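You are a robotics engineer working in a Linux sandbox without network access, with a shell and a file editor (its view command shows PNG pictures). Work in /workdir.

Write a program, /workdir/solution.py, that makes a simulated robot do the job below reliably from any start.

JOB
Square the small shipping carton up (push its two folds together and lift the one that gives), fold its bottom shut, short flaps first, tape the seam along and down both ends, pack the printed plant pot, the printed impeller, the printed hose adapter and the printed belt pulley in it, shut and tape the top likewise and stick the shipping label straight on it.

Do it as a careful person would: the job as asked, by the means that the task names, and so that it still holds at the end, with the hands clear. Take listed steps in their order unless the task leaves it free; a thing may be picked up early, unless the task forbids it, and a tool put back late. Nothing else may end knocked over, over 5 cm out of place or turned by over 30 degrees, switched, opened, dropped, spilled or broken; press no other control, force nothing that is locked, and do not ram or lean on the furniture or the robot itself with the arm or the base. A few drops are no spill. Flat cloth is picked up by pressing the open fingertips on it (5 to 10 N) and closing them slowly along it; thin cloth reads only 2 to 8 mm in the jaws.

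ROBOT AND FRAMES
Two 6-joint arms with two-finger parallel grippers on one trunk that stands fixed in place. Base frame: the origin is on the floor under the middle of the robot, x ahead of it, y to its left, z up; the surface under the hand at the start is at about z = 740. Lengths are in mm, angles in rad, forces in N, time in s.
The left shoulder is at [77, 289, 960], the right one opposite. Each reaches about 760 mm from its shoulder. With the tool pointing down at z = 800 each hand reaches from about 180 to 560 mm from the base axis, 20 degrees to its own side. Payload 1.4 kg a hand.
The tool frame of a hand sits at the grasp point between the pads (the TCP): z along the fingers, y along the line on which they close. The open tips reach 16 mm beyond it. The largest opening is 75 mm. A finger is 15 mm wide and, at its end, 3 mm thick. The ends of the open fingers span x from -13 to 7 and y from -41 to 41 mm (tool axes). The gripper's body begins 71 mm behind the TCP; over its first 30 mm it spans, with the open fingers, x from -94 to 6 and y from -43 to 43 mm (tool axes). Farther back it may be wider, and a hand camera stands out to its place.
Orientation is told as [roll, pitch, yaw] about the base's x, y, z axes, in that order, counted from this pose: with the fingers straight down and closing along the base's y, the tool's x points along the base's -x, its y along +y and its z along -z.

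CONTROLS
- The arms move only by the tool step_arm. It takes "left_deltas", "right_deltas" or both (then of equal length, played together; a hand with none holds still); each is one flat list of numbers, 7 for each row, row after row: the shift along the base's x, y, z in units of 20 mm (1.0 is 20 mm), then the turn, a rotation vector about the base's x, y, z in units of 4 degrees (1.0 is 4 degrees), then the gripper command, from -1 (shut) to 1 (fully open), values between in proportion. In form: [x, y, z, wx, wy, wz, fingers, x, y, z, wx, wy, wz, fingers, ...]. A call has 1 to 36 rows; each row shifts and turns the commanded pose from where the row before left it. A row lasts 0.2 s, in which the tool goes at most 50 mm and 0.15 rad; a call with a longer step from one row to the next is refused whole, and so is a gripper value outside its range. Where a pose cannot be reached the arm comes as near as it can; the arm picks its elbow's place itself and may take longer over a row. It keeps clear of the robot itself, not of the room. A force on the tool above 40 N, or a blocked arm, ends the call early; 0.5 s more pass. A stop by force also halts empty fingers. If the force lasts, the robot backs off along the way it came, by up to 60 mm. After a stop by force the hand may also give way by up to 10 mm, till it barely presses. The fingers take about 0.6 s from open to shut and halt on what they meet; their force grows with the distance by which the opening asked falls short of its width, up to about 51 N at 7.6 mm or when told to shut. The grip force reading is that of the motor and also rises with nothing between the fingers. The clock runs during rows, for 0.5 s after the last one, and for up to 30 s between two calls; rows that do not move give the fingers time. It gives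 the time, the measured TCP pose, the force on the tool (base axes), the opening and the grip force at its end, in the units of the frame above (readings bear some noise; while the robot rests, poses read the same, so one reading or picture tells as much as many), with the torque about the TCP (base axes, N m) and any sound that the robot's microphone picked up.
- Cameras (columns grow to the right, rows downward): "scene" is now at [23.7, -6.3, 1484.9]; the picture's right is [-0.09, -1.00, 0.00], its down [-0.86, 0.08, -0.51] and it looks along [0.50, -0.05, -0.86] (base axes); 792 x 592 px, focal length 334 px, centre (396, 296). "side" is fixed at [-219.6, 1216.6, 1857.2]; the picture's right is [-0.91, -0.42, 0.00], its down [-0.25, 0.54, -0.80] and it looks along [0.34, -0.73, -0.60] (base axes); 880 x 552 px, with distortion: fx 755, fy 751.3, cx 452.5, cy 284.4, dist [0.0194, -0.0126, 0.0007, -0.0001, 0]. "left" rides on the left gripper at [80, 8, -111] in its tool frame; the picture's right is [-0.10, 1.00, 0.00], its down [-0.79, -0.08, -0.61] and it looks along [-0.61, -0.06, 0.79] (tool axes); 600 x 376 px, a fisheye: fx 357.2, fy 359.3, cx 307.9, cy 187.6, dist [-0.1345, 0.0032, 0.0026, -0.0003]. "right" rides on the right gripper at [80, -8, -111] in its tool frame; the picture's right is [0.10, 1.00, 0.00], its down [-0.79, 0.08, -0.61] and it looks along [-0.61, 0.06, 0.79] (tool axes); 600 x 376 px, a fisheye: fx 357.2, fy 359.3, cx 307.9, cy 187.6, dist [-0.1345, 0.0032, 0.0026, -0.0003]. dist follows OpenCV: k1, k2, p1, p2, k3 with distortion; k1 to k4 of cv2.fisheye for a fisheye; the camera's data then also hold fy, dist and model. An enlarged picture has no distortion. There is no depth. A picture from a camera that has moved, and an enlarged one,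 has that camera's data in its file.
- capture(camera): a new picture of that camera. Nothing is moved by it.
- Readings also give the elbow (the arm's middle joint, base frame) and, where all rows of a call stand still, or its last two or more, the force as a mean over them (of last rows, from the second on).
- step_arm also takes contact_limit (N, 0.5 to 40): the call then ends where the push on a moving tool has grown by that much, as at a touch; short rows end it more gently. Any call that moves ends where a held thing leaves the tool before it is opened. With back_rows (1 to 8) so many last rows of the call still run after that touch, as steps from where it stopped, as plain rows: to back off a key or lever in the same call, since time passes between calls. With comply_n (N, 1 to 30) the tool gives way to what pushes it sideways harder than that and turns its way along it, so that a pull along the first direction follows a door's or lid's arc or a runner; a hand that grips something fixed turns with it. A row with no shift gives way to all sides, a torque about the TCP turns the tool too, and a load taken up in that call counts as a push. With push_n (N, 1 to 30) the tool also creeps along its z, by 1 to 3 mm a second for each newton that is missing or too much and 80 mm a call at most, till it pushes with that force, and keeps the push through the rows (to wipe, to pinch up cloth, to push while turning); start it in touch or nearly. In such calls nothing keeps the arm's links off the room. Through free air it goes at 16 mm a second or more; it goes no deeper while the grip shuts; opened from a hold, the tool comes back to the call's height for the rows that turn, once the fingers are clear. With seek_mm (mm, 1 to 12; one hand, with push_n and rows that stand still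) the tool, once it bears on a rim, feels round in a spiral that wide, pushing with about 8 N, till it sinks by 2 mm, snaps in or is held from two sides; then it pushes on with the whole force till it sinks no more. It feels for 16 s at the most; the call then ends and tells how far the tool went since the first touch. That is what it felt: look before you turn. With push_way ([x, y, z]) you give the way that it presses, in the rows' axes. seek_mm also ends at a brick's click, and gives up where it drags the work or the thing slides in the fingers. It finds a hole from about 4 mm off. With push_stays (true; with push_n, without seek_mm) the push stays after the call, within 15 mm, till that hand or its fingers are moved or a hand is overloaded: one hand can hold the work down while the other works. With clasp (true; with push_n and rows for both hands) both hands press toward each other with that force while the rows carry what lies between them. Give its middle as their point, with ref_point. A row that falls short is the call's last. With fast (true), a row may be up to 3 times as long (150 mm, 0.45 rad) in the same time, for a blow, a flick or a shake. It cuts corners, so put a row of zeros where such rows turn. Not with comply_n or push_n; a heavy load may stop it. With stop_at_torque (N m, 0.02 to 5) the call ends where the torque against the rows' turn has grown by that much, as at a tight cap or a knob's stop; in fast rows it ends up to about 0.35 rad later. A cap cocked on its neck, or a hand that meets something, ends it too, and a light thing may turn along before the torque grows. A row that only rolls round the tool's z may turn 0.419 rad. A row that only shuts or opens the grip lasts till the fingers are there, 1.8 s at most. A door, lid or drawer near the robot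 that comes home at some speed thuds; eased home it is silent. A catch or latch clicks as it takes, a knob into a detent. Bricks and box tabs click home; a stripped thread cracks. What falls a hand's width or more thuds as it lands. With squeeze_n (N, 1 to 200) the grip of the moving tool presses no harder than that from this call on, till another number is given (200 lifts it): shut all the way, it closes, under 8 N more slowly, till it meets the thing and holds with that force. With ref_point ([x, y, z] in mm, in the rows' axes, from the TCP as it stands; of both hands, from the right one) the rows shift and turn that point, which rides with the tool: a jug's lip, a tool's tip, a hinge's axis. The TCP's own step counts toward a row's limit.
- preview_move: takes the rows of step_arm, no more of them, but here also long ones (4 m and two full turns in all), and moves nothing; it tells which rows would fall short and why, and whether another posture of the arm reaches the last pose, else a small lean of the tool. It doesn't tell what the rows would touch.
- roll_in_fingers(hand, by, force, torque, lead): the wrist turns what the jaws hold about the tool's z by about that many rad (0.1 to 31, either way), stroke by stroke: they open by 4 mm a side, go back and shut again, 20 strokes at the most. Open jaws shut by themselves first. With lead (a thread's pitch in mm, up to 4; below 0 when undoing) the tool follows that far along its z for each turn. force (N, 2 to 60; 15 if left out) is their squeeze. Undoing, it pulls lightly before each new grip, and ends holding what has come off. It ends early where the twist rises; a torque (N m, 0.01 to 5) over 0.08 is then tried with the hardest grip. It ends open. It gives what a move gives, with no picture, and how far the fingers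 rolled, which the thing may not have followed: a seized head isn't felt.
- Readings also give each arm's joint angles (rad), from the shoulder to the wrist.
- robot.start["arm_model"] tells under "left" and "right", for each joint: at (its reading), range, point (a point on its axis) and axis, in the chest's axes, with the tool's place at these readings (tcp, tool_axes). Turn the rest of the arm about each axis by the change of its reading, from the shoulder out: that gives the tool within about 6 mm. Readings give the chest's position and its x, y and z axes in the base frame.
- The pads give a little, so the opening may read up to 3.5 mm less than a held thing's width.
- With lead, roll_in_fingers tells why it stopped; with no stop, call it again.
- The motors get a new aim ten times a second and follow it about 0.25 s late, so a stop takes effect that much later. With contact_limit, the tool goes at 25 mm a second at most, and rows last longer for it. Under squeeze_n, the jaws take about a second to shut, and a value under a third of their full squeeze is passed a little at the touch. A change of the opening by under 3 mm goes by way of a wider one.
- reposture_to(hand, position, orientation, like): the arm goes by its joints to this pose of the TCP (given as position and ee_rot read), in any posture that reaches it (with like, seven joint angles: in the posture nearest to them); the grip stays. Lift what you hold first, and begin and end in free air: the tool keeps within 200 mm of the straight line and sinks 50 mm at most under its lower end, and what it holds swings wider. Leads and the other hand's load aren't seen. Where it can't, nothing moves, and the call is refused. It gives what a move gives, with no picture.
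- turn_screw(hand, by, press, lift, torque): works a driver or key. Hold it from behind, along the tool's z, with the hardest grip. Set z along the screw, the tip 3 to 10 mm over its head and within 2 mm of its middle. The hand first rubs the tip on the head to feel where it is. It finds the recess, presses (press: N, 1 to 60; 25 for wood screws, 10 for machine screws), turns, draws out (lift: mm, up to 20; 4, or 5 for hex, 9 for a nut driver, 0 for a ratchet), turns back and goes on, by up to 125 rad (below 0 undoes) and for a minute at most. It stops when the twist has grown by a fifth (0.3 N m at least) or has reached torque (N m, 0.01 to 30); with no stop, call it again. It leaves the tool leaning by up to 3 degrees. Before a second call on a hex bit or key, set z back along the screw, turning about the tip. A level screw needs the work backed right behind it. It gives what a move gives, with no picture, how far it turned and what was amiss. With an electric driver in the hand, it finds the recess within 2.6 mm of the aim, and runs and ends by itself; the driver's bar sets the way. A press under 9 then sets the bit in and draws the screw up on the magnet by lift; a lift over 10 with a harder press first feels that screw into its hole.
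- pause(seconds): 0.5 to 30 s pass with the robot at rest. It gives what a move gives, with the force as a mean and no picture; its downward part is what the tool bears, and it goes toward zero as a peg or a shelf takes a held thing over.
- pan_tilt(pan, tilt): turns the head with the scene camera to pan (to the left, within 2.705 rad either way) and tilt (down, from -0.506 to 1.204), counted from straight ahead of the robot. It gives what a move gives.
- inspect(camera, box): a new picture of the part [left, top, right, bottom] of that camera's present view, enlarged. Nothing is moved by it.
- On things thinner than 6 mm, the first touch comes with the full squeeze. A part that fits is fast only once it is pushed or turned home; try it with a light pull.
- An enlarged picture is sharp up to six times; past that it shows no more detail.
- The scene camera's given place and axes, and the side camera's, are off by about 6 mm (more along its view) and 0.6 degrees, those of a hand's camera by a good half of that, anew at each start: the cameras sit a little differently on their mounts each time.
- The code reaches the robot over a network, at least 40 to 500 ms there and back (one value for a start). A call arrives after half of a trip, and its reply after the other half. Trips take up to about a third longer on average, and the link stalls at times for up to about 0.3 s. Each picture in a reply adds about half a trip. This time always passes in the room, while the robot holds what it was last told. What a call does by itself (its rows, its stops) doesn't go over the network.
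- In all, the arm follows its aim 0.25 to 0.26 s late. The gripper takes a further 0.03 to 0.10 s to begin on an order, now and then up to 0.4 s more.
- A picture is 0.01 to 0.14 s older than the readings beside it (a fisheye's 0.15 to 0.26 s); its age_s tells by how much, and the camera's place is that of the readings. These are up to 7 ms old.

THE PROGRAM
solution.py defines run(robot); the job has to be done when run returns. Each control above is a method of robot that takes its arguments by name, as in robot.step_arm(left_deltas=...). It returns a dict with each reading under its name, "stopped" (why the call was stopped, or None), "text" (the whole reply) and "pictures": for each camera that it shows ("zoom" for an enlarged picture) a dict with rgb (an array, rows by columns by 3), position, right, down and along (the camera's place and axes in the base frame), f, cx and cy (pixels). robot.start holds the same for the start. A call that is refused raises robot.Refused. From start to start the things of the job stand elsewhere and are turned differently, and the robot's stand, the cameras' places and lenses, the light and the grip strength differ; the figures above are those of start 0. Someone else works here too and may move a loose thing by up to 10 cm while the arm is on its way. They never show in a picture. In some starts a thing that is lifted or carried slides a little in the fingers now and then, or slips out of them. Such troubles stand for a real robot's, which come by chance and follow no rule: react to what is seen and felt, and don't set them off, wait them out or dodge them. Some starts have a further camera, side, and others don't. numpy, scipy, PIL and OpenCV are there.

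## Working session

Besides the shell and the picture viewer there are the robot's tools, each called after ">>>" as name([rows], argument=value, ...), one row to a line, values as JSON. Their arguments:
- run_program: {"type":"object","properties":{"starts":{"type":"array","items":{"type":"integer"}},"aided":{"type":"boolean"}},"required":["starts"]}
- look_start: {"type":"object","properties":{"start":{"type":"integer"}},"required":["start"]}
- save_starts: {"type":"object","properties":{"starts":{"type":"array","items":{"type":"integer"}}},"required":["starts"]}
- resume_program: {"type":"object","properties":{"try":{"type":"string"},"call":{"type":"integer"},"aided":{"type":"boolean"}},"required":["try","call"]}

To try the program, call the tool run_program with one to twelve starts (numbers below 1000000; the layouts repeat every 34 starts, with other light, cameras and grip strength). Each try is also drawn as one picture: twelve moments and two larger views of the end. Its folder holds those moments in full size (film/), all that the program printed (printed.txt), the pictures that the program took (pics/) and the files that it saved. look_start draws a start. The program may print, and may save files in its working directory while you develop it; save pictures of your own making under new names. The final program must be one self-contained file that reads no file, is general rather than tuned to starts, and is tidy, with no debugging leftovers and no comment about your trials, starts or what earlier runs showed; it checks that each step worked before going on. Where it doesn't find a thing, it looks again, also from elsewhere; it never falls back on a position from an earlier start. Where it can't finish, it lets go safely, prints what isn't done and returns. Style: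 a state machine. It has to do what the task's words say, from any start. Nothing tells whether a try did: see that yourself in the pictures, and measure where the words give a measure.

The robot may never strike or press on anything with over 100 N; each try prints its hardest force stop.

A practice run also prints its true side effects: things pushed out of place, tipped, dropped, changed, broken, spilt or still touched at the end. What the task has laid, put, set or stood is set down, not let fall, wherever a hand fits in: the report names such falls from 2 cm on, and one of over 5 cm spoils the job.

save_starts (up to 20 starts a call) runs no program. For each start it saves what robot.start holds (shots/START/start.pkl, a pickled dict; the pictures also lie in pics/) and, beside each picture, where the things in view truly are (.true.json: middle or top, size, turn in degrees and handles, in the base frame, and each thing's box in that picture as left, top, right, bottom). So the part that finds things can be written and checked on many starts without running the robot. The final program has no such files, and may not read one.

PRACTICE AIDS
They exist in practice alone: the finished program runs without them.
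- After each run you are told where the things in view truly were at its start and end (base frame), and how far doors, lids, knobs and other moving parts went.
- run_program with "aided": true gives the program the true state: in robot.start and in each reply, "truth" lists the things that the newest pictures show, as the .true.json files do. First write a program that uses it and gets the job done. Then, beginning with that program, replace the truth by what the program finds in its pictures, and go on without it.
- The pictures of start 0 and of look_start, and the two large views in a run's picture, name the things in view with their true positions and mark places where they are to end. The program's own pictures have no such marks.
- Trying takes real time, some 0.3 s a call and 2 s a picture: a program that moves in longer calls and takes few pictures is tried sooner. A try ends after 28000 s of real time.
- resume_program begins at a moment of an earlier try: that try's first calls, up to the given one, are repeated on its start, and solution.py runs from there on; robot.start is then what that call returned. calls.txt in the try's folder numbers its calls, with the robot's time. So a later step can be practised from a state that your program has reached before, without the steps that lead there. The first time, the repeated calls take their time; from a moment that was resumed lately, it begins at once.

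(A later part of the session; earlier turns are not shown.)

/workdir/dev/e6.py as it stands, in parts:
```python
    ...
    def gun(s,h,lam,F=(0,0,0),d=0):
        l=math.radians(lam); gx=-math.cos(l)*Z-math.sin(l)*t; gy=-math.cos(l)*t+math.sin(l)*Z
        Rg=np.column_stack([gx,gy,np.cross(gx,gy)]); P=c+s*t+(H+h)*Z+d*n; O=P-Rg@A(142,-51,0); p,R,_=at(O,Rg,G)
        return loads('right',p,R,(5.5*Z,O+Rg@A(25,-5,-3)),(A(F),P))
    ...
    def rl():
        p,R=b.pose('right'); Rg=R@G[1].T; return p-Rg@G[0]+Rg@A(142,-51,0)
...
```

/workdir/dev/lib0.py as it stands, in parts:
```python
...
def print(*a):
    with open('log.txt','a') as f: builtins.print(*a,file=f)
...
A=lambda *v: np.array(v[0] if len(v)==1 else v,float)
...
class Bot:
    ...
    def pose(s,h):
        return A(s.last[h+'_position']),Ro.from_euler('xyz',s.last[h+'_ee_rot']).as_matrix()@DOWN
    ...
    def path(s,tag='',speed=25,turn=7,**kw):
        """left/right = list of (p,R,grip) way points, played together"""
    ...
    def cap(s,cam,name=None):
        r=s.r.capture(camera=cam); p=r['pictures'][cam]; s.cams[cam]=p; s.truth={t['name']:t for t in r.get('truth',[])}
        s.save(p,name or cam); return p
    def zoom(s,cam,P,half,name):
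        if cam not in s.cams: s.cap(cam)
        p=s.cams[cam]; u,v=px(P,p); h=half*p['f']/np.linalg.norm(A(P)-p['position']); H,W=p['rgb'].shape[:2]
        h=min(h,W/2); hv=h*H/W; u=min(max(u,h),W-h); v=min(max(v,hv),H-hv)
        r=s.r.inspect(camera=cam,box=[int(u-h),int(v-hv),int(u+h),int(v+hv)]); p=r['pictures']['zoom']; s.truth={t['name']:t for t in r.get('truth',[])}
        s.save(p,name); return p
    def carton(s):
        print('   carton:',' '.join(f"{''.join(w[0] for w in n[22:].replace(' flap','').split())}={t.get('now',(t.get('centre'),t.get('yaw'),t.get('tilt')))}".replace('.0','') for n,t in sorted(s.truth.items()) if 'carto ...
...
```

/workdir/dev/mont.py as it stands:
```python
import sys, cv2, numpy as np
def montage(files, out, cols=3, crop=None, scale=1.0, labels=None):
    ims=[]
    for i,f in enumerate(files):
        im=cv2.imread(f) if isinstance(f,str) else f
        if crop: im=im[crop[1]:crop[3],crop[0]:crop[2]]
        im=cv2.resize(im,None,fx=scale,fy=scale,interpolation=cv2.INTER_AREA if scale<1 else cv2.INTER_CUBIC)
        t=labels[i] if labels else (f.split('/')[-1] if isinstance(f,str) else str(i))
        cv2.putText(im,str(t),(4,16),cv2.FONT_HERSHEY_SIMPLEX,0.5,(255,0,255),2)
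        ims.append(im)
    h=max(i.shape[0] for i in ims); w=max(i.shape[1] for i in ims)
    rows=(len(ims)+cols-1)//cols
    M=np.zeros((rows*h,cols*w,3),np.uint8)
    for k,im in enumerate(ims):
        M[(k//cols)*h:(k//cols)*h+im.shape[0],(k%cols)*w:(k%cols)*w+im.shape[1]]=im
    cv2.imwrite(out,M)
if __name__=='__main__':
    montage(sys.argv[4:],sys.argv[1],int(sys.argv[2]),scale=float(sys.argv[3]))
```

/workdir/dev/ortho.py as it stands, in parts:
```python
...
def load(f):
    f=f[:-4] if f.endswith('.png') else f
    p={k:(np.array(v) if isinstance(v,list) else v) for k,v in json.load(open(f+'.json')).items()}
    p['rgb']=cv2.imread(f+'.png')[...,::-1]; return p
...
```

>>> resume_program(try="019_start8", call=118, aided=true)

```text
start 8: the program ran to its end; ended at 286 s after 24 calls; force stops 0; side effects: order box back is still touched; order box left bottom is still touched; order gun is still touched; order box back bottom is still touched; picture: runs/020_start8/film.png
truly, at the start (base frame, mm): small shipping carton middle [424.0, -26.0, 742.0], turned -79.0 degrees; printed plant pot middle [364.0, 359.0, 764.0], turned -7.0 degrees; small shipping carton inside top [380.0, -34.0, 818.0], turned -79.0 degrees; printed impeller middle [611.0, 130.0, 753.0], turned 91.0 degrees; printed hose adapter middle [311.0, -262.0, 759.0], turned 70.0 degrees; printed belt pulley middle [319.0, -412.0, 751.0], turned -21.0 degrees; shipping label middle [567.0, 278.0, 815.0], turned -43.0 degrees; small shipping carton back bottom flap middle [365.0, -190.0, 751.0], turned to 0.0 degrees (shut 90.0, open 0.0); cooling duct middle [355.0, 482.0, 750.0], turned -90.0 degrees; steel thumb nut middle [350.0, 600.0, 749.0], turned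 -90.0 degrees; small shipping carton back wall middle [452.0, -173.0, 751.0], turned to 178.0 degrees (shut 90.0, open 0.0); silicone heater cover middle [440.0, 470.0, 751.0], turned -90.0 degrees; small shipping carton front bottom flap middle [337.0, -43.0, 742.0], turned to 0.0 degrees (shut 90.0, open 0.0); small shipping carton left bottom flap middle [334.0, -7.0, 748.0], turned to 0.0 degrees (shut 90.0, open 0.0); clogged nozzle middle [520.0, 484.0, 764.0], turned -90.0 degrees; small shipping carton back top flap middle [539.0, -157.0, 751.0], turned to 0.0 degrees (shut 90.0, open 0.0)
truly, at the end (base frame, mm): small shipping carton middle [348.0, -16.0, 872.0], turned -72.0 degrees; printed plant pot middle [364.0, 359.0, 764.0], turned -7.0 degrees; small shipping carton inside top [422.0, 8.0, 914.0], turned -72.0 degrees; printed impeller middle [611.0, 130.0, 753.0], turned 91.0 degrees; printed hose adapter middle [311.0, -262.0, 759.0], turned 70.0 degrees; printed belt pulley middle [319.0, -412.0, 751.0], turned -21.0 degrees; shipping label middle [567.0, 278.0, 815.0], turned -43.0 degrees; small shipping carton left bottom flap middle [399.0, 75.0, 906.0], turned to 104.7 degrees (shut 90.0, open 0.0); red tape gun middle [479.0, -352.0, 877.0], turned 89.0 degrees; small shipping carton back bottom flap middle [478.0, 18.0, 949.0], turned to 35.6 degrees (shut 90.0, open 0.0); small shipping carton back wall middle [496.0, 24.0, 866.0], turned to 92.6 degrees (shut 90.0, open 0.0); small shipping carton left wall middle [388.0, 111.0, 869.0], turned to 87.4 degrees (shut 90.0, open 0.0); small shipping carton front bottom flap middle [360.0, -12.0, 960.0], turned to 13.9 degrees (shut 90.0, open 0.0); small shipping carton right bottom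 flap middle [447.0, -66.0, 912.0], turned to 96.6 degrees (shut 90.0, open 0.0); small shipping carton left top flap middle [385.0, 110.0, 784.0], turned to -0.0 degrees (shut 90.0, open 0.0); small shipping carton back top flap middle [492.0, 23.0, 778.0], turned to 1.1 degrees (shut 90.0, open 0.0)
truly, parts that move: small shipping carton back bottom flap turns from 90 (shut) to 0 (open) degrees: 0 at the start, 0 to 61.7 on the way, 35.6 at the end; small shipping carton back wall turns from 90 (shut) to 0 (open) degrees: 178 at the start, 92.5 to 178 on the way, 92.6 at the end; small shipping carton front bottom flap turns from 90 (shut) to 0 (open) degrees: 0 at the start, 0 to 34 on the way, 13.9 at the end; small shipping carton left bottom flap turns from 90 (shut) to 0 (open) degrees: 0 at the start, 0 to 104.7 on the way, 104.7 at the end; small shipping carton back top flap turns from 90 (shut) to 0 (open) degrees: 0 at the start, 0 to 1.7 on the way, 1.1 at the end; small shipping carton right bottom flap turns from 90 (shut) to 0 (open) degrees: 97 at the start, 96.6 to 97 on the way, 96.6 at the end; small shipping carton right wall turns from 90 (shut) to 0 (open) degrees: 87.4 at the start, 87.4 to 87.5 on the way, 87.4 at the end; small shipping carton left wall turns from 90 (shut) to 0 (open) degrees: 87.4 at the start, 87.4 to 87.5 on the way, 87.4 at the end
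```

```bash
cd /workdir; ./lg 40; ls runs/020_start8 | tr '\n' ' '; cd runs/020_start8; python3 ../../dev/mont.py ../../view/a.png 3 0.62 $(ls [0-9]*_z.png | tail -11)
```

```text
runs/020_start8 21:15:40
==== live from call 118
#119 [253] over | r 479,-422,1056 e -3,3,-47 r 4,8,0 F 5,-2,-1 w21.9 
#120 [255] near | r 480,-421,968 e -7,6,-42 r 4,7,0 F -2,-1,1 w21.9 
     roller [ 485.5 -422.8  780.7] F [-6.5  0.6  4.5] ([480.0, -445.0, 925.0], [763.0, 1086.0])
#122 [257] press | r 479,-422,942 e -5,5,-29 r 3,5,0 F 0,-1,0 w21.9 
     roller [ 478.4 -421.6  754.8] F [-5.3  0.5  2.9] ([478.0, -444.0, 899.0], [738.0, 1060.0])
#124 [260] roll | r 480,-383,942 e -4,2,-29 r 2,5,0 F 1,0,2 w21.9 
     roller [ 480.7 -383.8  754.9] F [-8.8  0.9  6.4] ([479.0, -406.0, 899.0], [738.0, 1060.0])
#126 [263] press | r 479,-382,941 e 6,0,5 r 0,-2,0 F 0,0,4 w21.9 
     roller [ 479.2 -382.5  753.5] F [-9.1  0.9  2.8] ([479.0, -406.0, 899.0], [738.0, 1060.0])
#128 [265] roll | r 480,-334,941 e 7,-2,6 r 0,-2,0 F 0,0,3 w21.9 
     roller [ 480.2 -334.8  753.7] F [-11.    1.1   5.1] ([480.0, -358.0, 900.0], [738.0, 1061.0])
#130 [268] roll | r 478,-284,941 e 6,-1,7 r 0,-2,0 F -1,-2,1 w21.9 
     roller [ 478.8 -283.3  753.6] F [-9.1  0.8  2.7] ([478.0, -308.0, 900.0], [738.0, 1061.0])
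#132 [271] lift | r 480,-251,967 e -7,-1,-44 r -1,7,1 F 1,-1,-8 w21.9 
     roller [ 483.  -247.6  780.1] F [-10.8   0.    9.3] ([479.0, -275.0, 924.0], [763.0, 1085.0])
#134 [275] tilt | r 479,-344,928 e -9,2,-39 r 1,7,0 F -4,2,1 w21.9 
     roller [ 480.5 -251.3  765.3] F [-3.3 -1.2  1.3] ([479.0, -345.0, 879.0], [713.0, 1045.0])
#136 [279] tilt | r 476,-395,874 e -4,4,-20 r 2,4,0 F -1,2,0 w21.9 
     roller [ 474.5 -253.9  750.3] F [-2.6 -1.3 -1. ] ([478.0, -382.0, 828.0], [670.0, 985.0])
   LOW MARGIN right [ 477.1 -403.2  861.2] 0.006 [-30.3  38.6 145.7 -87.7  53.3  38. ]
#138 [281] tilt | r 482,-402,872 e 5,1,11 r 0,-2,1 F -2,0,5 w21.9 
     roller [ 485.3 -254.3  757. ] F [-0.3  1.3 -6. ] ([486.0, -387.0, 828.0], [673.0, 982.0])
#140 [285] lift | r 478,-365,923 e -6,0,-34 r 2,6,-1 F -3,1,-6 w21.9 
     roller [ 478.  -220.5  804.1] F [-1.6 -0.7 -0.8] ([479.0, -352.0, 876.0], [721.0, 1032.0])
['small shipping carton', 'printed plant pot', 'small shipping carton inside', 'printed impeller', 'printed hose adapter', 'printed belt pulley', 'shipping label', 'small shipping carton left bottom flap', 'red tape gun', 'small shipping carton back bottom fla
01_scene.json 01_scene.png 02_z.json 02_z.png 03_z.json 03_z.png 04_z.json 04_z.png 05_z.json 05_z.png 06_z.json 06_z.png 07_z.json 07_z.png 08_z.json 08_z.png 09_z.json 09_z.png 10_z.json 10_z.png 11_scene.json 11_scene.png 12_z.json 12_z.png 13_z.json 13_z.png 14_z.json 14_z.png 15_z.json 15_z.png 16_z.json 16_z.png 17_z.json 17_z.png 18_z.json 18_z.png 19_z.json 19_z.png 20_z.json 20_z.png 21_z.json 21_z.png 22_z.json 22_z.png 23_z.json 23_z.png 24_z.json 24_z.png 25_z.json 25_z.png 26_z.json 26_z.png 27_z.json 27_z.png 28_z.json 28_z.png 29_z.json 29_z.png 30_z.json 30_z.png 31_z.json 31_z.png 32_z.json 32_z.png 33_z.json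 33_z.png 34_z.json 34_z.png 35_z.json 35_z.png 36_z.json 36_z.png 37_z.json 37_z.png 38_scene.json 38_scene.png 39_z.json 39_z.png 40_z.json 40_z.png 41_z.json 41_z.png 42_scene.json 42_scene.png 43_z.json 43_z.png 44_side.json 44_side.png 45_z.json 45_z.png 46_z.json 46_z.png 47_z.json 47_z.png 48_z.json 48_z.png 49_z.json 49_z.png 50_z.json 50_z.png 51_z.json 51_z.png 52_z.json 52_z.png 53_z.json 53_z.png 54_z.json 54_z.png 55_z.json 55_z.png 56_side.json 56_side.png calls.txt film film.png log.txt pics printed.txt rec.pkl solution.py 
```

View /workdir/view/a.png

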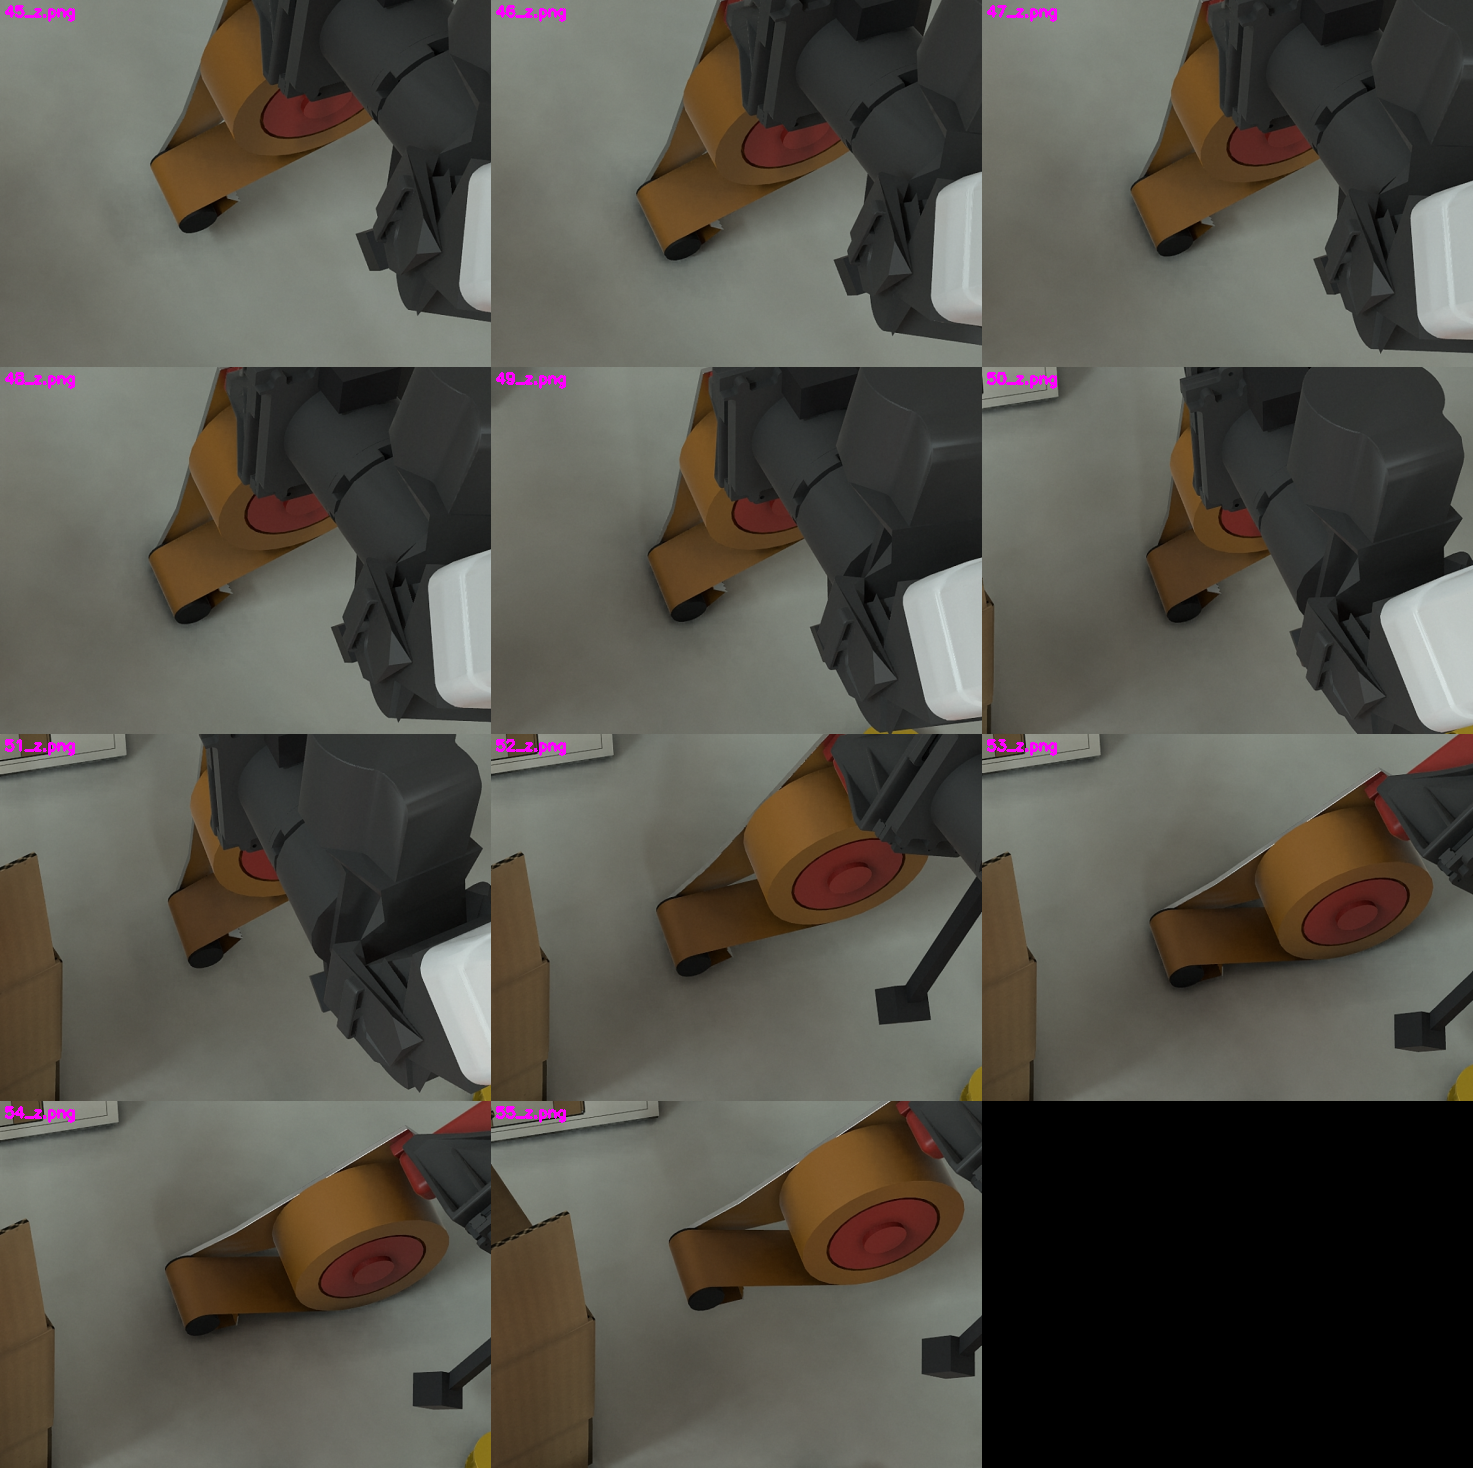

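```bash
cd /workdir; python3 - <<'E'
s=open('dev/e5.py').read()
s+='''    def rl():
        p,R=b.pose('right'); Rg=R@G[1].T; P=p-Rg@G[0]+Rg@A(142,-51,0); return A((P-c)@t,(P-c)@n,P[2]-H)
    def st(tag,w,pic=True,**k):
        b.path(tag,right=w,**k); P=rl(); s=''
        if pic:
            b.zoom('scene',c+P[0]*t+(H+P[2])*Z,150,'z'); g=b.truth.get('red tape gun'); s=g and (g['centre'],g['foot_top_z']); b.carton()
        print('     roller',P,s)
    st('near',[gun(-150,-55,-15)])
    st('press',[gun(-124,-55,-15,3*t)],speed=5)
    st('roll',[gun(-124,-25,-15,3*t)],speed=6)
    st('roll',[gun(-124,0,-15,3*t)],speed=6)
    st('corner',[gun(-121,8,-10,2*t-2*Z),gun(-112,11,-5,-2*Z)],speed=5)
    st('top',[gun(-80,11,0,-1*Z)],speed=6)
    st('lift',[gun(-70,60,0)],speed=6)
    st('lift',[gun(-110,110,0)],speed=6); b.cap('side'); print(list(b.truth))
'''
open('dev/e6.py','w').write(s)
E
./mk e6 019 118 | grep -v roller
```

```text
('019_start8',118)
21:16:20
==== live from call 118
#121 [253] press 
#123 [254] roll 
#125 [256] roll 
#127 [258] corner 
#129 [261] top 
#131 [263] lift 
#133 [266] lift 
['small shipping carton', 'printed plant pot', 'small shipping carton inside', 'printed impeller', 'printed hose adapter', 'printed belt pulley', 'shipping label', 'small shipping carton back bottom f

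last: #133 [266] lift | r 467,-127,1227 e -1,2
```

>>> resume_program(try="019_start8", call=118, aided=true)

```text
start 8: the program ran to its end; ended at 273 s after 17 calls; force stops 0; side effects: order box back is still touched; order box left bottom is still touched; order gun is still touched; order box back bottom is still touched; picture: runs/021_start8/film.png
truly, at the start (base frame, mm): small shipping carton middle [424.0, -26.0, 742.0], turned -79.0 degrees; printed plant pot middle [364.0, 359.0, 764.0], turned -7.0 degrees; small shipping carton inside top [380.0, -34.0, 818.0], turned -79.0 degrees; printed impeller middle [611.0, 130.0, 753.0], turned 91.0 degrees; printed hose adapter middle [311.0, -262.0, 759.0], turned 70.0 degrees; printed belt pulley middle [319.0, -412.0, 751.0], turned -21.0 degrees; shipping label middle [567.0, 278.0, 815.0], turned -43.0 degrees; small shipping carton back bottom flap middle [365.0, -190.0, 751.0], turned to 0.0 degrees (shut 90.0, open 0.0); cooling duct middle [355.0, 482.0, 750.0], turned -90.0 degrees; steel thumb nut middle [350.0, 600.0, 749.0], turned -90.0 degrees; small shipping carton back wall middle [452.0, -173.0, 751.0], turned to 178.0 degrees (shut 90.0, open 0.0); silicone heater cover middle [440.0, 470.0, 751.0], turned -90.0 degrees; small shipping carton front bottom flap middle [337.0, -43.0, 742.0], turned to 0.0 degrees (shut 90.0, open 0.0); small shipping carton left bottom flap middle [334.0, -7.0, 748.0], turned to 0.0 degrees (shut 90.0, open 0.0); clogged nozzle middle [520.0, 484.0, 764.0], turned -90.0 degrees; small shipping carton back top flap middle [539.0, -157.0, 751.0], turned to 0.0 degrees (shut 90.0, open 0.0)
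truly, at the end (base frame, mm): small shipping carton middle [348.0, -16.0, 871.0], turned -72.0 degrees; printed plant pot middle [364.0, 359.0, 764.0], turned -7.0 degrees; small shipping carton inside top [423.0, 8.0, 913.0], turned -72.0 degrees; printed impeller middle [611.0, 130.0, 753.0], turned 91.0 degrees; printed hose adapter middle [311.0, -262.0, 759.0], turned 70.0 degrees; printed belt pulley middle [319.0, -412.0, 751.0], turned -21.0 degrees; shipping label middle [567.0, 278.0, 815.0], turned -43.0 degrees; small shipping carton left bottom flap middle [399.0, 76.0, 906.0], turned to 104.2 degrees (shut 90.0, open 0.0); red tape gun middle [472.0, -143.0, 1179.0], turned 72.0 degrees; small shipping carton back bottom flap middle [478.0, 18.0, 949.0], turned to 35.2 degrees (shut 90.0, open 0.0); small shipping carton back wall middle [497.0, 24.0, 866.0], turned to 92.6 degrees (shut 90.0, open 0.0); small shipping carton left wall middle [389.0, 111.0, 868.0], turned to 87.4 degrees (shut 90.0, open 0.0); small shipping carton front bottom flap middle [359.0, -12.0, 958.0], turned to 13.9 degrees (shut 90.0, open 0.0); small shipping carton right bottom flap middle [447.0, -65.0, 911.0], turned to 96.6 degrees (shut 90.0, open 0.0); small shipping carton left top flap middle [386.0, 110.0, 783.0], turned to -0.0 degrees (shut 90.0, open 0.0); small shipping carton back top flap middle [492.0, 23.0, 778.0], turned to 2.5 degrees (shut 90.0, open 0.0)
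truly, parts that move: small shipping carton back bottom flap turns from 90 (shut) to 0 (open) degrees: 0 at the start, 0 to 35.4 on the way, 35.2 at the end; small shipping carton back wall turns from 90 (shut) to 0 (open) degrees: 178 at the start, 92.6 to 178 on the way, 92.6 at the end; small shipping carton front bottom flap turns from 90 (shut) to 0 (open) degrees: 0 at the start, 0 to 13.9 on the way, 13.9 at the end; small shipping carton left bottom flap turns from 90 (shut) to 0 (open) degrees: 0 at the start, 0 to 104.4 on the way, 104.2 at the end; small shipping carton back top flap turns from 90 (shut) to 0 (open) degrees: 0 at the start, 0 to 2.5 on the way, 2.5 at the end; small shipping carton left wall turns from 90 (shut) to 0 (open) degrees: 87.4 at the start, 87.4 to 87.4 on the way, 87.4 at the end; small shipping carton right bottom flap turns from 90 (shut) to 0 (open) degrees: 96.6 at the start, 96.6 to 96.6 on the way, 96.6 at the end; small shipping carton left top flap turns from 90 (shut) to 0 (open) degrees: -0 at the start, -0 to -0 on the way, -0 at the end
```

```bash
cd /workdir; ./lg 40 | grep -v carton:; cd runs/021_start8; python3 ../../dev/mont.py ../../view/a.png 3 0.62 $(ls [0-9]*_z.png | tail -8)
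```

```text
runs/021_start8 21:17:29
==== live from call 118
#119 [252] near | r 499,-208,1047 e -5,0,-42 r -1,8,0 F -2,-2,0 w21.9 
     roller [-150.3   11.2  -43.5] ([500.0, -215.0, 999.0], [834.0, 1165.0])
#121 [256] press | r 495,-188,1044 e 7,-24,-43 r -5,6,-5 F 6,-4,-1 w21.9 
     roller [-128.2   15.6  -45.8] ([496.0, -198.0, 994.0], [829.0, 1160.0])
#123 [258] roll | r 493,-189,1068 e 7,-24,-50 r -5,6,-5 F 1,-3,-8 w21.9 
     roller [-128.4   12.   -21.5] ([493.0, -198.0, 1019.0], [854.0, 1184.0])
#125 [260] roll | r 488,-172,1098 e 3,-6,-46 r -3,7,-2 F 5,0,-4 w21.9 
     roller [-103.3    8.2   11.7] ([485.0, -176.0, 1048.0], [882.0, 1214.0])
#127 [263] corner | r 478,-143,1110 e -1,1,-39 r -1,6,0 F 1,-1,-5 w21.9 
     roller [-109.5    4.9    9. ] ([477.0, -157.0, 1063.0], [902.0, 1223.0])
#129 [266] top | r 462,-100,1115 e -2,-2,-46 r -3,7,0 F -2,-2,-6 w21.9 
     roller [-79.7   3.9  10.6] ([463.0, -118.0, 1069.0], [914.0, 1224.0])
#131 [269] lift | r 460,-90,1175 e 2,0,-46 r -4,7,0 F -2,-2,-6 w21.9 
     roller [-68.8  11.8  70.5] ([462.0, -107.0, 1128.0], [973.0, 1284.0])
#133 [272] lift | r 471,-127,1226 e 3,2,-46 r -2,7,0 F -6,-4,-13 w21.9 
     roller [-107.2   11.3  121.2] ([472.0, -143.0, 1179.0], [1023.0, 1335.0])
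['small shipping carton', 'printed plant pot', 'small shipping carton inside', 'printed impeller', 'printed hose adapter', 'printed belt pulley', 'shipping label', 'small shipping carton left bottom flap', 'red tape gun', 'small shipping carton back bottom fla
```

View /workdir/view/a.png

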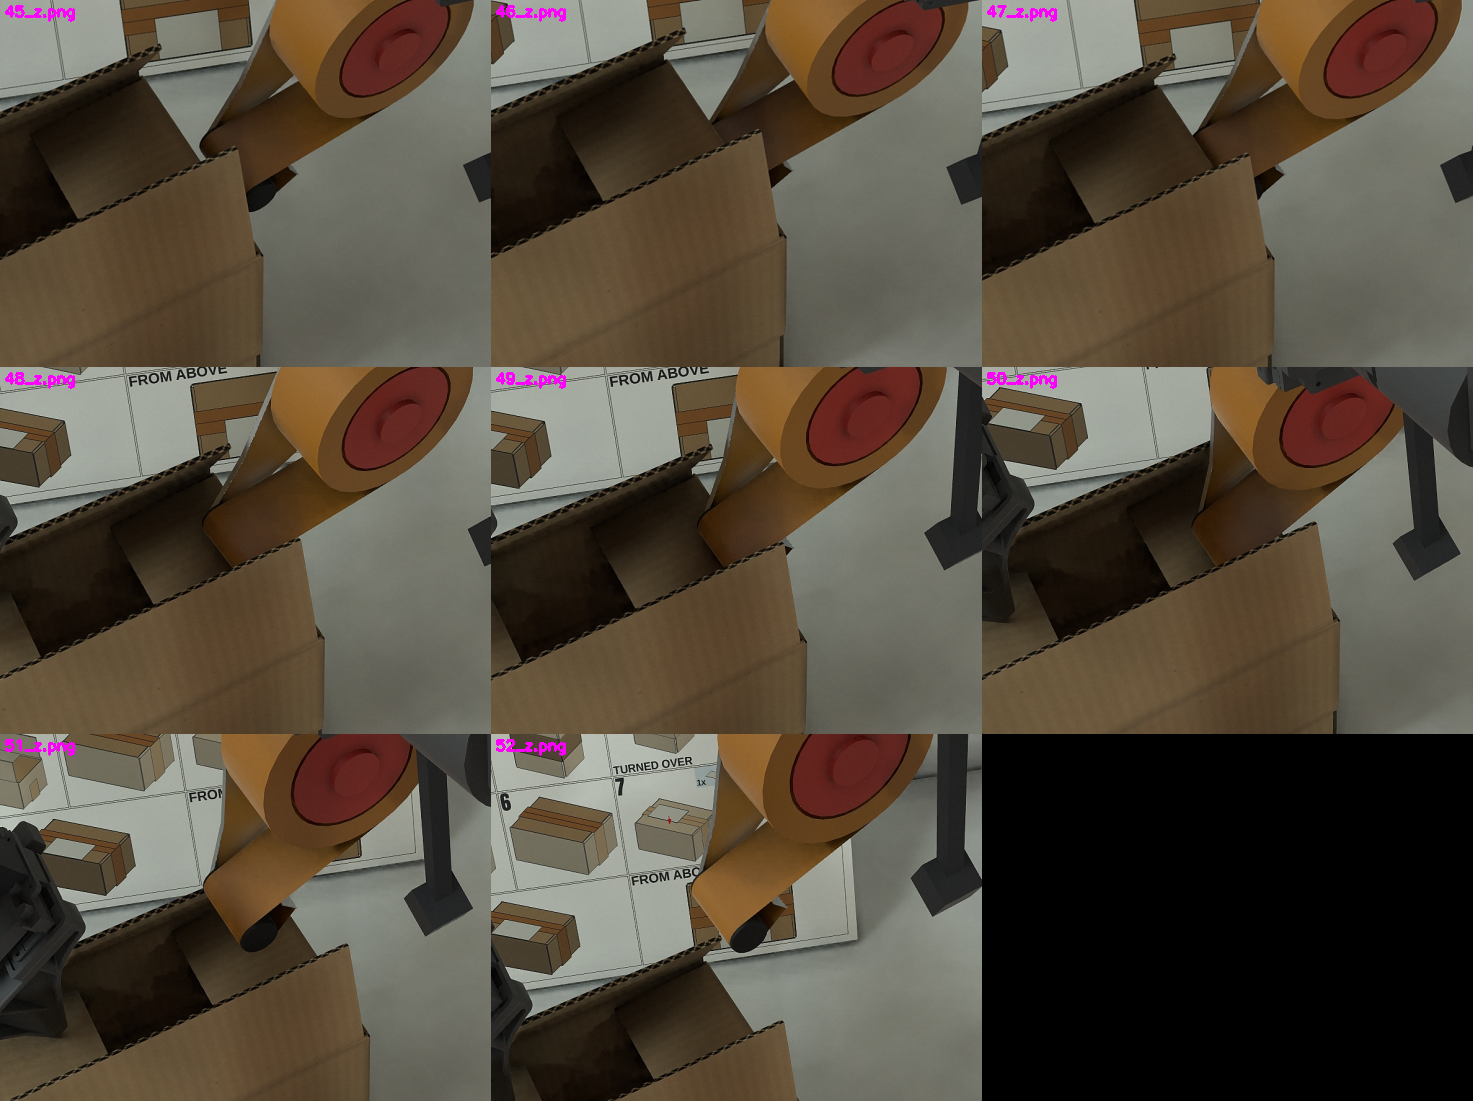

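```bash
cd /workdir; ls runs; ls runs/00[1-6]*/ | head -80; grep -l poster -r runs/*/solution.py | head
```

```text
003_start9
004_start9
005_start9
006_start8
007_start8
008_start8
009_start8
010_start8
011_start8
012_start8
013_start8
014_start8
015_start8
016_start8
017_start8
018_start8
019_start8
020_start8
021_start8
runs/003_start9/:
a_scene.png
a_side.png
box_zoom.png
calls.txt
feeder_zoom.png
film
film.png
gun_zoom.png
pics
poster_zoom.png
printed.txt
sbox_zoom.png
sfeeder_zoom.png
sgun_zoom.png
solution.py
sposter_zoom.png

runs/004_start9/:
01_scene.json
01_scene.png
02_gun.json
02_gun.png
03_gunhead.json
03_gunhead.png
04_hand.json
04_hand.png
05_sgun.json
05_sgun.png
06_sgunhead.json
06_sgunhead.png
07_shand.json
07_shand.png
08_right.json
08_right.png
09_rgun.json
09_rgun.png
10_hand.json
10_hand.png
11_right.json
11_right.png
12_rgun.json
12_rgun.png
calls.txt
film
film.png
pics
printed.txt
solution.py

runs/005_start9/:
01_scene.json
01_scene.png
02_z.json
02_z.png
03_z.json
03_z.png
04_z.json
04_z.png
05_z.json
05_z.png
06_z.json
06_z.png
07_z.json
07_z.png
08_z.json
08_z.png
09_z.json
09_z.png
10_z.json
10_z.png
11_z.json
11_z.png
12_z.json
12_z.png
13_z.json
13_z.png
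calls.txt
film
film.png
runs/003_start9/solution.py
```

```bash
cd /workdir; python3 dev/mont.py view/a.png 2 1.0 runs/003_start9/poster_zoom.png runs/004_start9/09_rgun.png runs/004_start9/03_gunhead.png runs/004_start9/12_rgun.png
```

```text
(no output)
```

View /workdir/view/a.png

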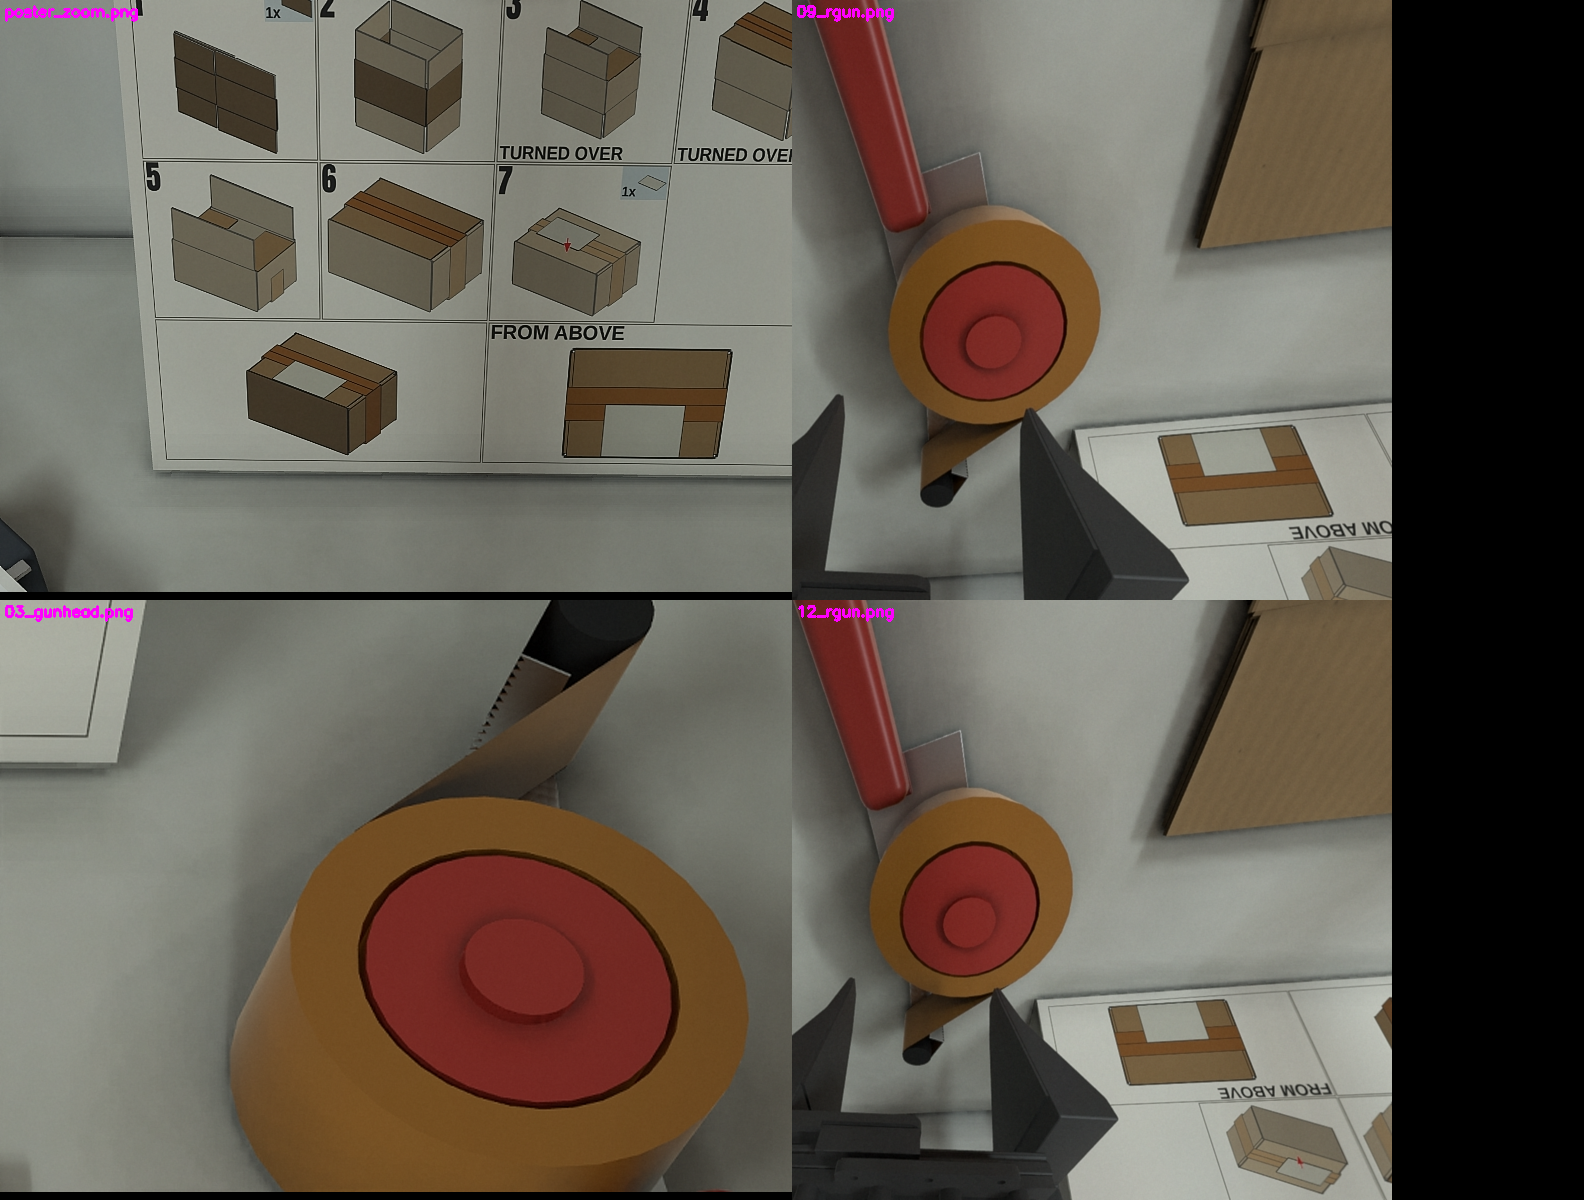

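```bash
cd /workdir; python3 - <<'E'
s=open('dev/e5.py').read()
s+='''    def rl():
        p,R=b.pose('right'); Rg=R@G[1].T; P=p-Rg@G[0]+Rg@A(142,-51,0); return A((P-c)@t,(P-c)@n,P[2]-H)
    def st(tag,w,pic=True,**k):
        b.path(tag,right=w,**k); P=rl(); s=''
        if pic:
            b.zoom('scene',c+P[0]*t+(H+P[2]-20)*Z,150,'z'); g=b.truth.get('red tape gun'); s=g and (g['centre'],g['foot_top_z']); print([k for k in b.truth if 'tape' in k])
        print('     roller',P,s)
    for F,lam in ((5,10),(10,10),(10,35)):
        st('near',[gun(-112,40,lam)],pic=False)
        st('press',[gun(-112,9,lam),gun(-112,7,lam,-F*Z)],speed=6)
        st('roll',[gun(-95,7,lam,-F*Z)],speed=6,pic=False)
        st('lift',[gun(-95,12,lam),gun(-85,70,lam)],speed=8)
    st('near',[gun(-160,40,-15),gun(-150,-60,-15)],pic=False)
    st('press',[gun(-124,-60,-15,7*t)],speed=5)
    st('roll',[gun(-124,-30,-15,7*t)],speed=6,pic=False)
    st('lift',[gun(-150,-20,-15),gun(-150,60,-15)],speed=8); b.cap('side'); print(list(b.truth))
'''
open('dev/e6.py','w').write(s)
E
./mk e6 019 118 | grep -i -B1 -A1 margin
```

```text
(no output)
```

>>> resume_program(try="019_start8", call=118, aided=true)

```text
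start 8: the program ran to its end; ended at 305 s after 25 calls; force stops 0; side effects: order box back is still touched; order box left bottom is still touched; order gun is still touched; order box back bottom is still touched; picture: runs/022_start8/film.png
truly, at the start (base frame, mm): small shipping carton middle [424.0, -26.0, 742.0], turned -79.0 degrees; printed plant pot middle [364.0, 359.0, 764.0], turned -7.0 degrees; small shipping carton inside top [380.0, -34.0, 818.0], turned -79.0 degrees; printed impeller middle [611.0, 130.0, 753.0], turned 91.0 degrees; printed hose adapter middle [311.0, -262.0, 759.0], turned 70.0 degrees; printed belt pulley middle [319.0, -412.0, 751.0], turned -21.0 degrees; shipping label middle [567.0, 278.0, 815.0], turned -43.0 degrees; small shipping carton back bottom flap middle [365.0, -190.0, 751.0], turned to 0.0 degrees (shut 90.0, open 0.0); cooling duct middle [355.0, 482.0, 750.0], turned -90.0 degrees; steel thumb nut middle [350.0, 600.0, 749.0], turned -90.0 degrees; small shipping carton back wall middle [452.0, -173.0, 751.0], turned to 178.0 degrees (shut 90.0, open 0.0); silicone heater cover middle [440.0, 470.0, 751.0], turned -90.0 degrees; small shipping carton front bottom flap middle [337.0, -43.0, 742.0], turned to 0.0 degrees (shut 90.0, open 0.0); small shipping carton left bottom flap middle [334.0, -7.0, 748.0], turned to 0.0 degrees (shut 90.0, open 0.0); clogged nozzle middle [520.0, 484.0, 764.0], turned -90.0 degrees; small shipping carton back top flap middle [539.0, -157.0, 751.0], turned to 0.0 degrees (shut 90.0, open 0.0)
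truly, at the end (base frame, mm): small shipping carton middle [362.0, -10.0, 867.0], turned -73.0 degrees; printed plant pot middle [364.0, 359.0, 764.0], turned -7.0 degrees; small shipping carton inside top [437.0, 13.0, 910.0], turned -73.0 degrees; printed impeller middle [611.0, 130.0, 753.0], turned 91.0 degrees; printed hose adapter middle [311.0, -262.0, 759.0], turned 70.0 degrees; printed belt pulley middle [319.0, -412.0, 751.0], turned -21.0 degrees; shipping label middle [567.0, 278.0, 815.0], turned -43.0 degrees; small shipping carton left bottom flap middle [414.0, 81.0, 900.0], turned to 107.0 degrees (shut 90.0, open 0.0); red tape gun middle [501.0, -215.0, 1108.0], turned 106.0 degrees; small shipping carton back bottom flap middle [490.0, 22.0, 944.0], turned to 38.4 degrees (shut 90.0, open 0.0); small shipping carton back wall middle [511.0, 29.0, 863.0], turned to 92.6 degrees (shut 90.0, open 0.0); small shipping carton left wall middle [404.0, 116.0, 865.0], turned to 87.4 degrees (shut 90.0, open 0.0); small shipping carton front bottom flap middle [371.0, -8.0, 955.0], turned to 10.0 degrees (shut 90.0, open 0.0); small shipping carton right bottom flap middle [461.0, -61.0, 907.0], turned to 96.9 degrees (shut 90.0, open 0.0); small shipping carton left top flap middle [402.0, 116.0, 780.0], turned to -0.0 degrees (shut 90.0, open 0.0); small shipping carton back top flap middle [499.0, 25.0, 776.0], turned to 16.6 degrees (shut 90.0, open 0.0)
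truly, parts that move: small shipping carton back bottom flap turns from 90 (shut) to 0 (open) degrees: 0 at the start, 0 to 38.9 on the way, 38.4 at the end; small shipping carton back wall turns from 90 (shut) to 0 (open) degrees: 178 at the start, 87.4 to 178 on the way, 92.6 at the end; small shipping carton front bottom flap turns from 90 (shut) to 0 (open) degrees: 0 at the start, 0 to 13.9 on the way, 10 at the end; small shipping carton left bottom flap turns from 90 (shut) to 0 (open) degrees: 0 at the start, 0 to 108.9 on the way, 107 at the end; small shipping carton back top flap turns from 90 (shut) to 0 (open) degrees: 0 at the start, 0 to 17.9 on the way, 16.6 at the end; small shipping carton left wall turns from 90 (shut) to 0 (open) degrees: 87.4 at the start, 87.4 to 92.6 on the way, 87.4 at the end; small shipping carton right bottom flap turns from 90 (shut) to 0 (open) degrees: 96.6 at the start, 96.6 to 147.5 on the way, 96.9 at the end; small shipping carton left top flap turns from 90 (shut) to 0 (open) degrees: -0 at the start, -0 to -0 on the way, -0 at the end
```

```bash
cd /workdir; ./lg 60 | grep -v carton:; cd runs/022_start8; python3 ../../dev/mont.py ../../view/a.png 4 0.5 $(ls [0-9]*_z.png | tail -8)
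```

```text
runs/022_start8 21:20:39
==== live from call 118
#119 [253] near | r 461,-97,1157 e -1,2,-45 r -3,7,1 F -6,-6,-11 w21.9 
     roller [-107.2   10.1   48.8] 
#120 [257] press | r 460,-97,1115 e 0,2,-5 r 1,1,0 F -1,0,-1 w21.9 
['red tape gun']
     roller [-109.5    2.6    6.5] ([464.0, -120.0, 1073.0], [912.0, 1235.0])
#122 [259] roll | r 454,-78,1103 e -1,6,-16 r 0,2,1 F -2,-3,-2 w21.9 
     roller [-89.   -2.2  -4.6] 
#123 [263] lift | r 454,-72,1189 e 2,2,-41 r -3,6,1 F -2,-2,-6 w21.9 
['red tape gun']
     roller [-81.9  13.   80.6] ([458.0, -95.0, 1146.0], [984.0, 1307.0])
#125 [264] near | r 459,-89,1172 e -3,11,-30 r -1,5,2 F 0,2,1 w21.8 
     roller [-95.1  17.4  63.9] 
#126 [270] press | r 453,-89,1076 e 3,16,5 r 5,-1,2 F 0,2,-1 w21.9 
['red tape gun']
     roller [-96.8 -21.8 -30.3] ([453.0, -110.0, 1035.0], [873.0, 1198.0])
#128 [272] roll | r 449,-80,1072 e 3,9,0 r 4,0,1 F -1,-2,-3 w21.9 
     roller [-90.1 -26.2 -34.1] 
#129 [276] lift | r 453,-74,1188 e 1,1,-42 r -4,6,0 F -2,-2,-6 w21.9 
['red tape gun']
     roller [-83.6  11.2  80.5] ([458.0, -96.0, 1145.0], [984.0, 1307.0])
#131 [278] near | r 437,-24,1141 e 1,3,-31 r -3,4,1 F 1,0,-2 w21.9 
     roller [-109.8    7.6   48.6] 
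#132 [283] press | r 430,-12,1060 e -1,10,-11 r 2,1,2 F 0,3,-2 w21.9 
['red tape gun']
     roller [-90.5 -12.1 -34.9] ([437.0, -45.0, 1029.0], [864.0, 1195.0])
#134 [285] roll | r 425,-2,1051 e -1,4,-20 r 0,3,2 F -3,-3,-4 w21.9 
     roller [-83.2 -18.5 -41.3] 
#135 [289] lift | r 431,0,1166 e 4,3,-34 r -3,4,1 F 3,2,-4 w21.9 
['red tape gun']
     roller [-86.8   8.7  73.6] ([440.0, -34.0, 1136.0], [973.0, 1298.0])
#137 [293] near | r 501,-210,1040 e -3,-2,-43 r -1,7,0 F 1,0,-2 w21.9 
     roller [-154.2   12.6  -50.8] 
#138 [297] press | r 495,-188,1039 e 19,-46,-39 r -8,3,-9 F 2,-7,-4 w21.9 
['red tape gun']
     roller [-124.8   13.8  -49.3] ([496.0, -198.0, 990.0], [825.0, 1155.0])
#140 [299] roll | r 492,-188,1059 e 18,-45,-51 r -9,4,-10 F -1,-8,-8 w21.9 
     roller [-123.8    7.2  -29.2] 
#141 [304] lift | r 502,-209,1157 e 4,-1,-48 r -1,8,0 F -1,0,-7 w21.9 
['red tape gun']
     roller [-151.2   12.9   66.9] ([501.0, -215.0, 1108.0], [943.0, 1274.0])
['small shipping carton', 'printed plant pot', 'small shipping carton inside', 'printed impeller', 'printed hose adapter', 'printed belt pulley', 'shipping label', 'small shipping carton left bottom flap', 'red tape gun', 'small shipping carton back bottom fla
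```

View /workdir/view/a.png

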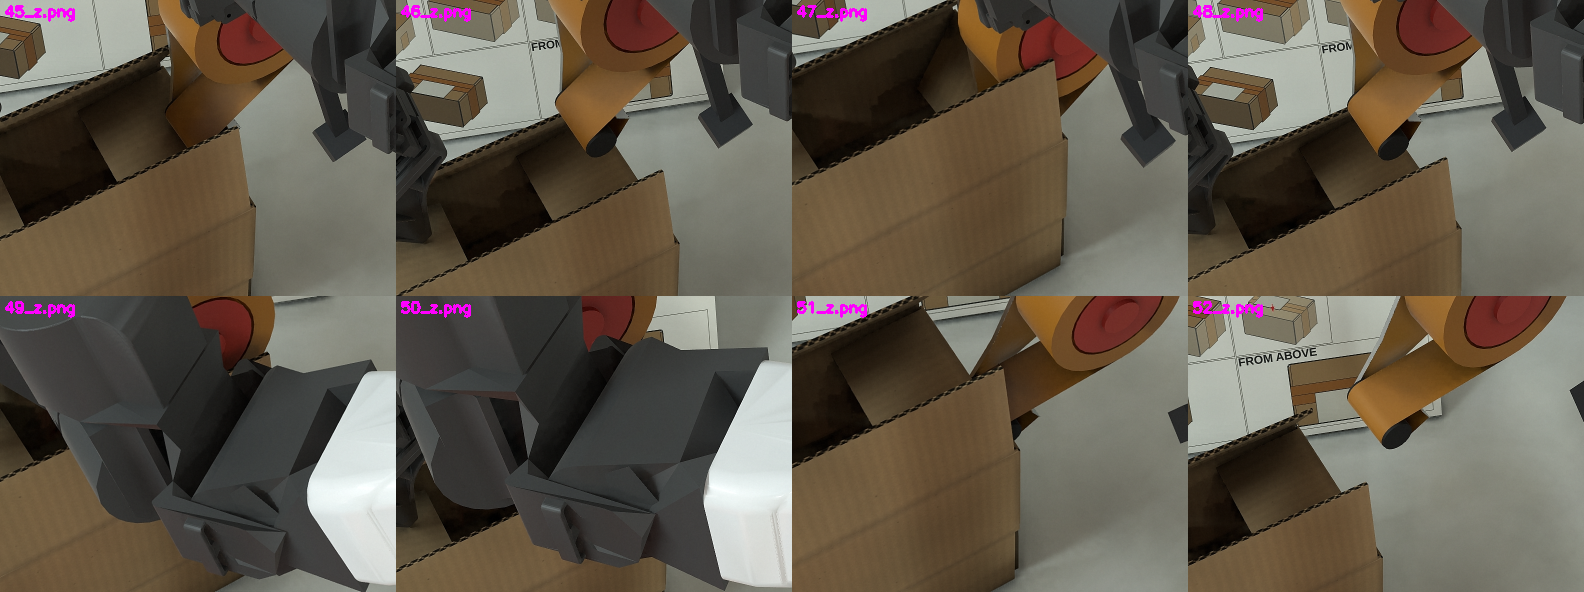

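```bash
cd /workdir; ls runs/022_start8/film runs/022_start8/pics; python3 -c "
import cv2; a=cv2.imread('runs/022_start8/film.png'); print(a.shape); h=a.shape[0]; cv2.imwrite('view/a.png',a[int(h*.58):])"; cat shots/8/pics/000_scene.true.json | python3 -c "
import json,sys
for t in json.load(sys.stdin):
    if 'gun' in t['name'] or 'label' in t['name'] or 'inside' in t['name']: print(t)"
```

```text
runs/022_start8/film:
00_249s.png
01_249s.png
02_263s.png
03_263s.png
04_263s.png
05_277s.png
06_277s.png
07_293s.png
08_293s.png
09_293s.png
10_305s.png
11_305s.png

runs/022_start8/pics:
153_side.json
153_side.png
156_zoom.json
156_zoom.png
160_zoom.json
160_zoom.png
163_zoom.json
163_zoom.png
166_zoom.json
166_zoom.png
170_zoom.json
170_zoom.png
173_zoom.json
173_zoom.png
177_zoom.json
177_zoom.png
180_zoom.json
180_zoom.png
181_side.json
181_side.png
(1000, 1280, 3)Traceback (most recent call last):
  File "<string>", line 4, in <module>
    if 'gun' in t['name'] or 'label' in t['name'] or 'inside' in t['name']: print(t)
                ~^^^^^^^^
TypeError: string indices must be integers, not 'str'
```

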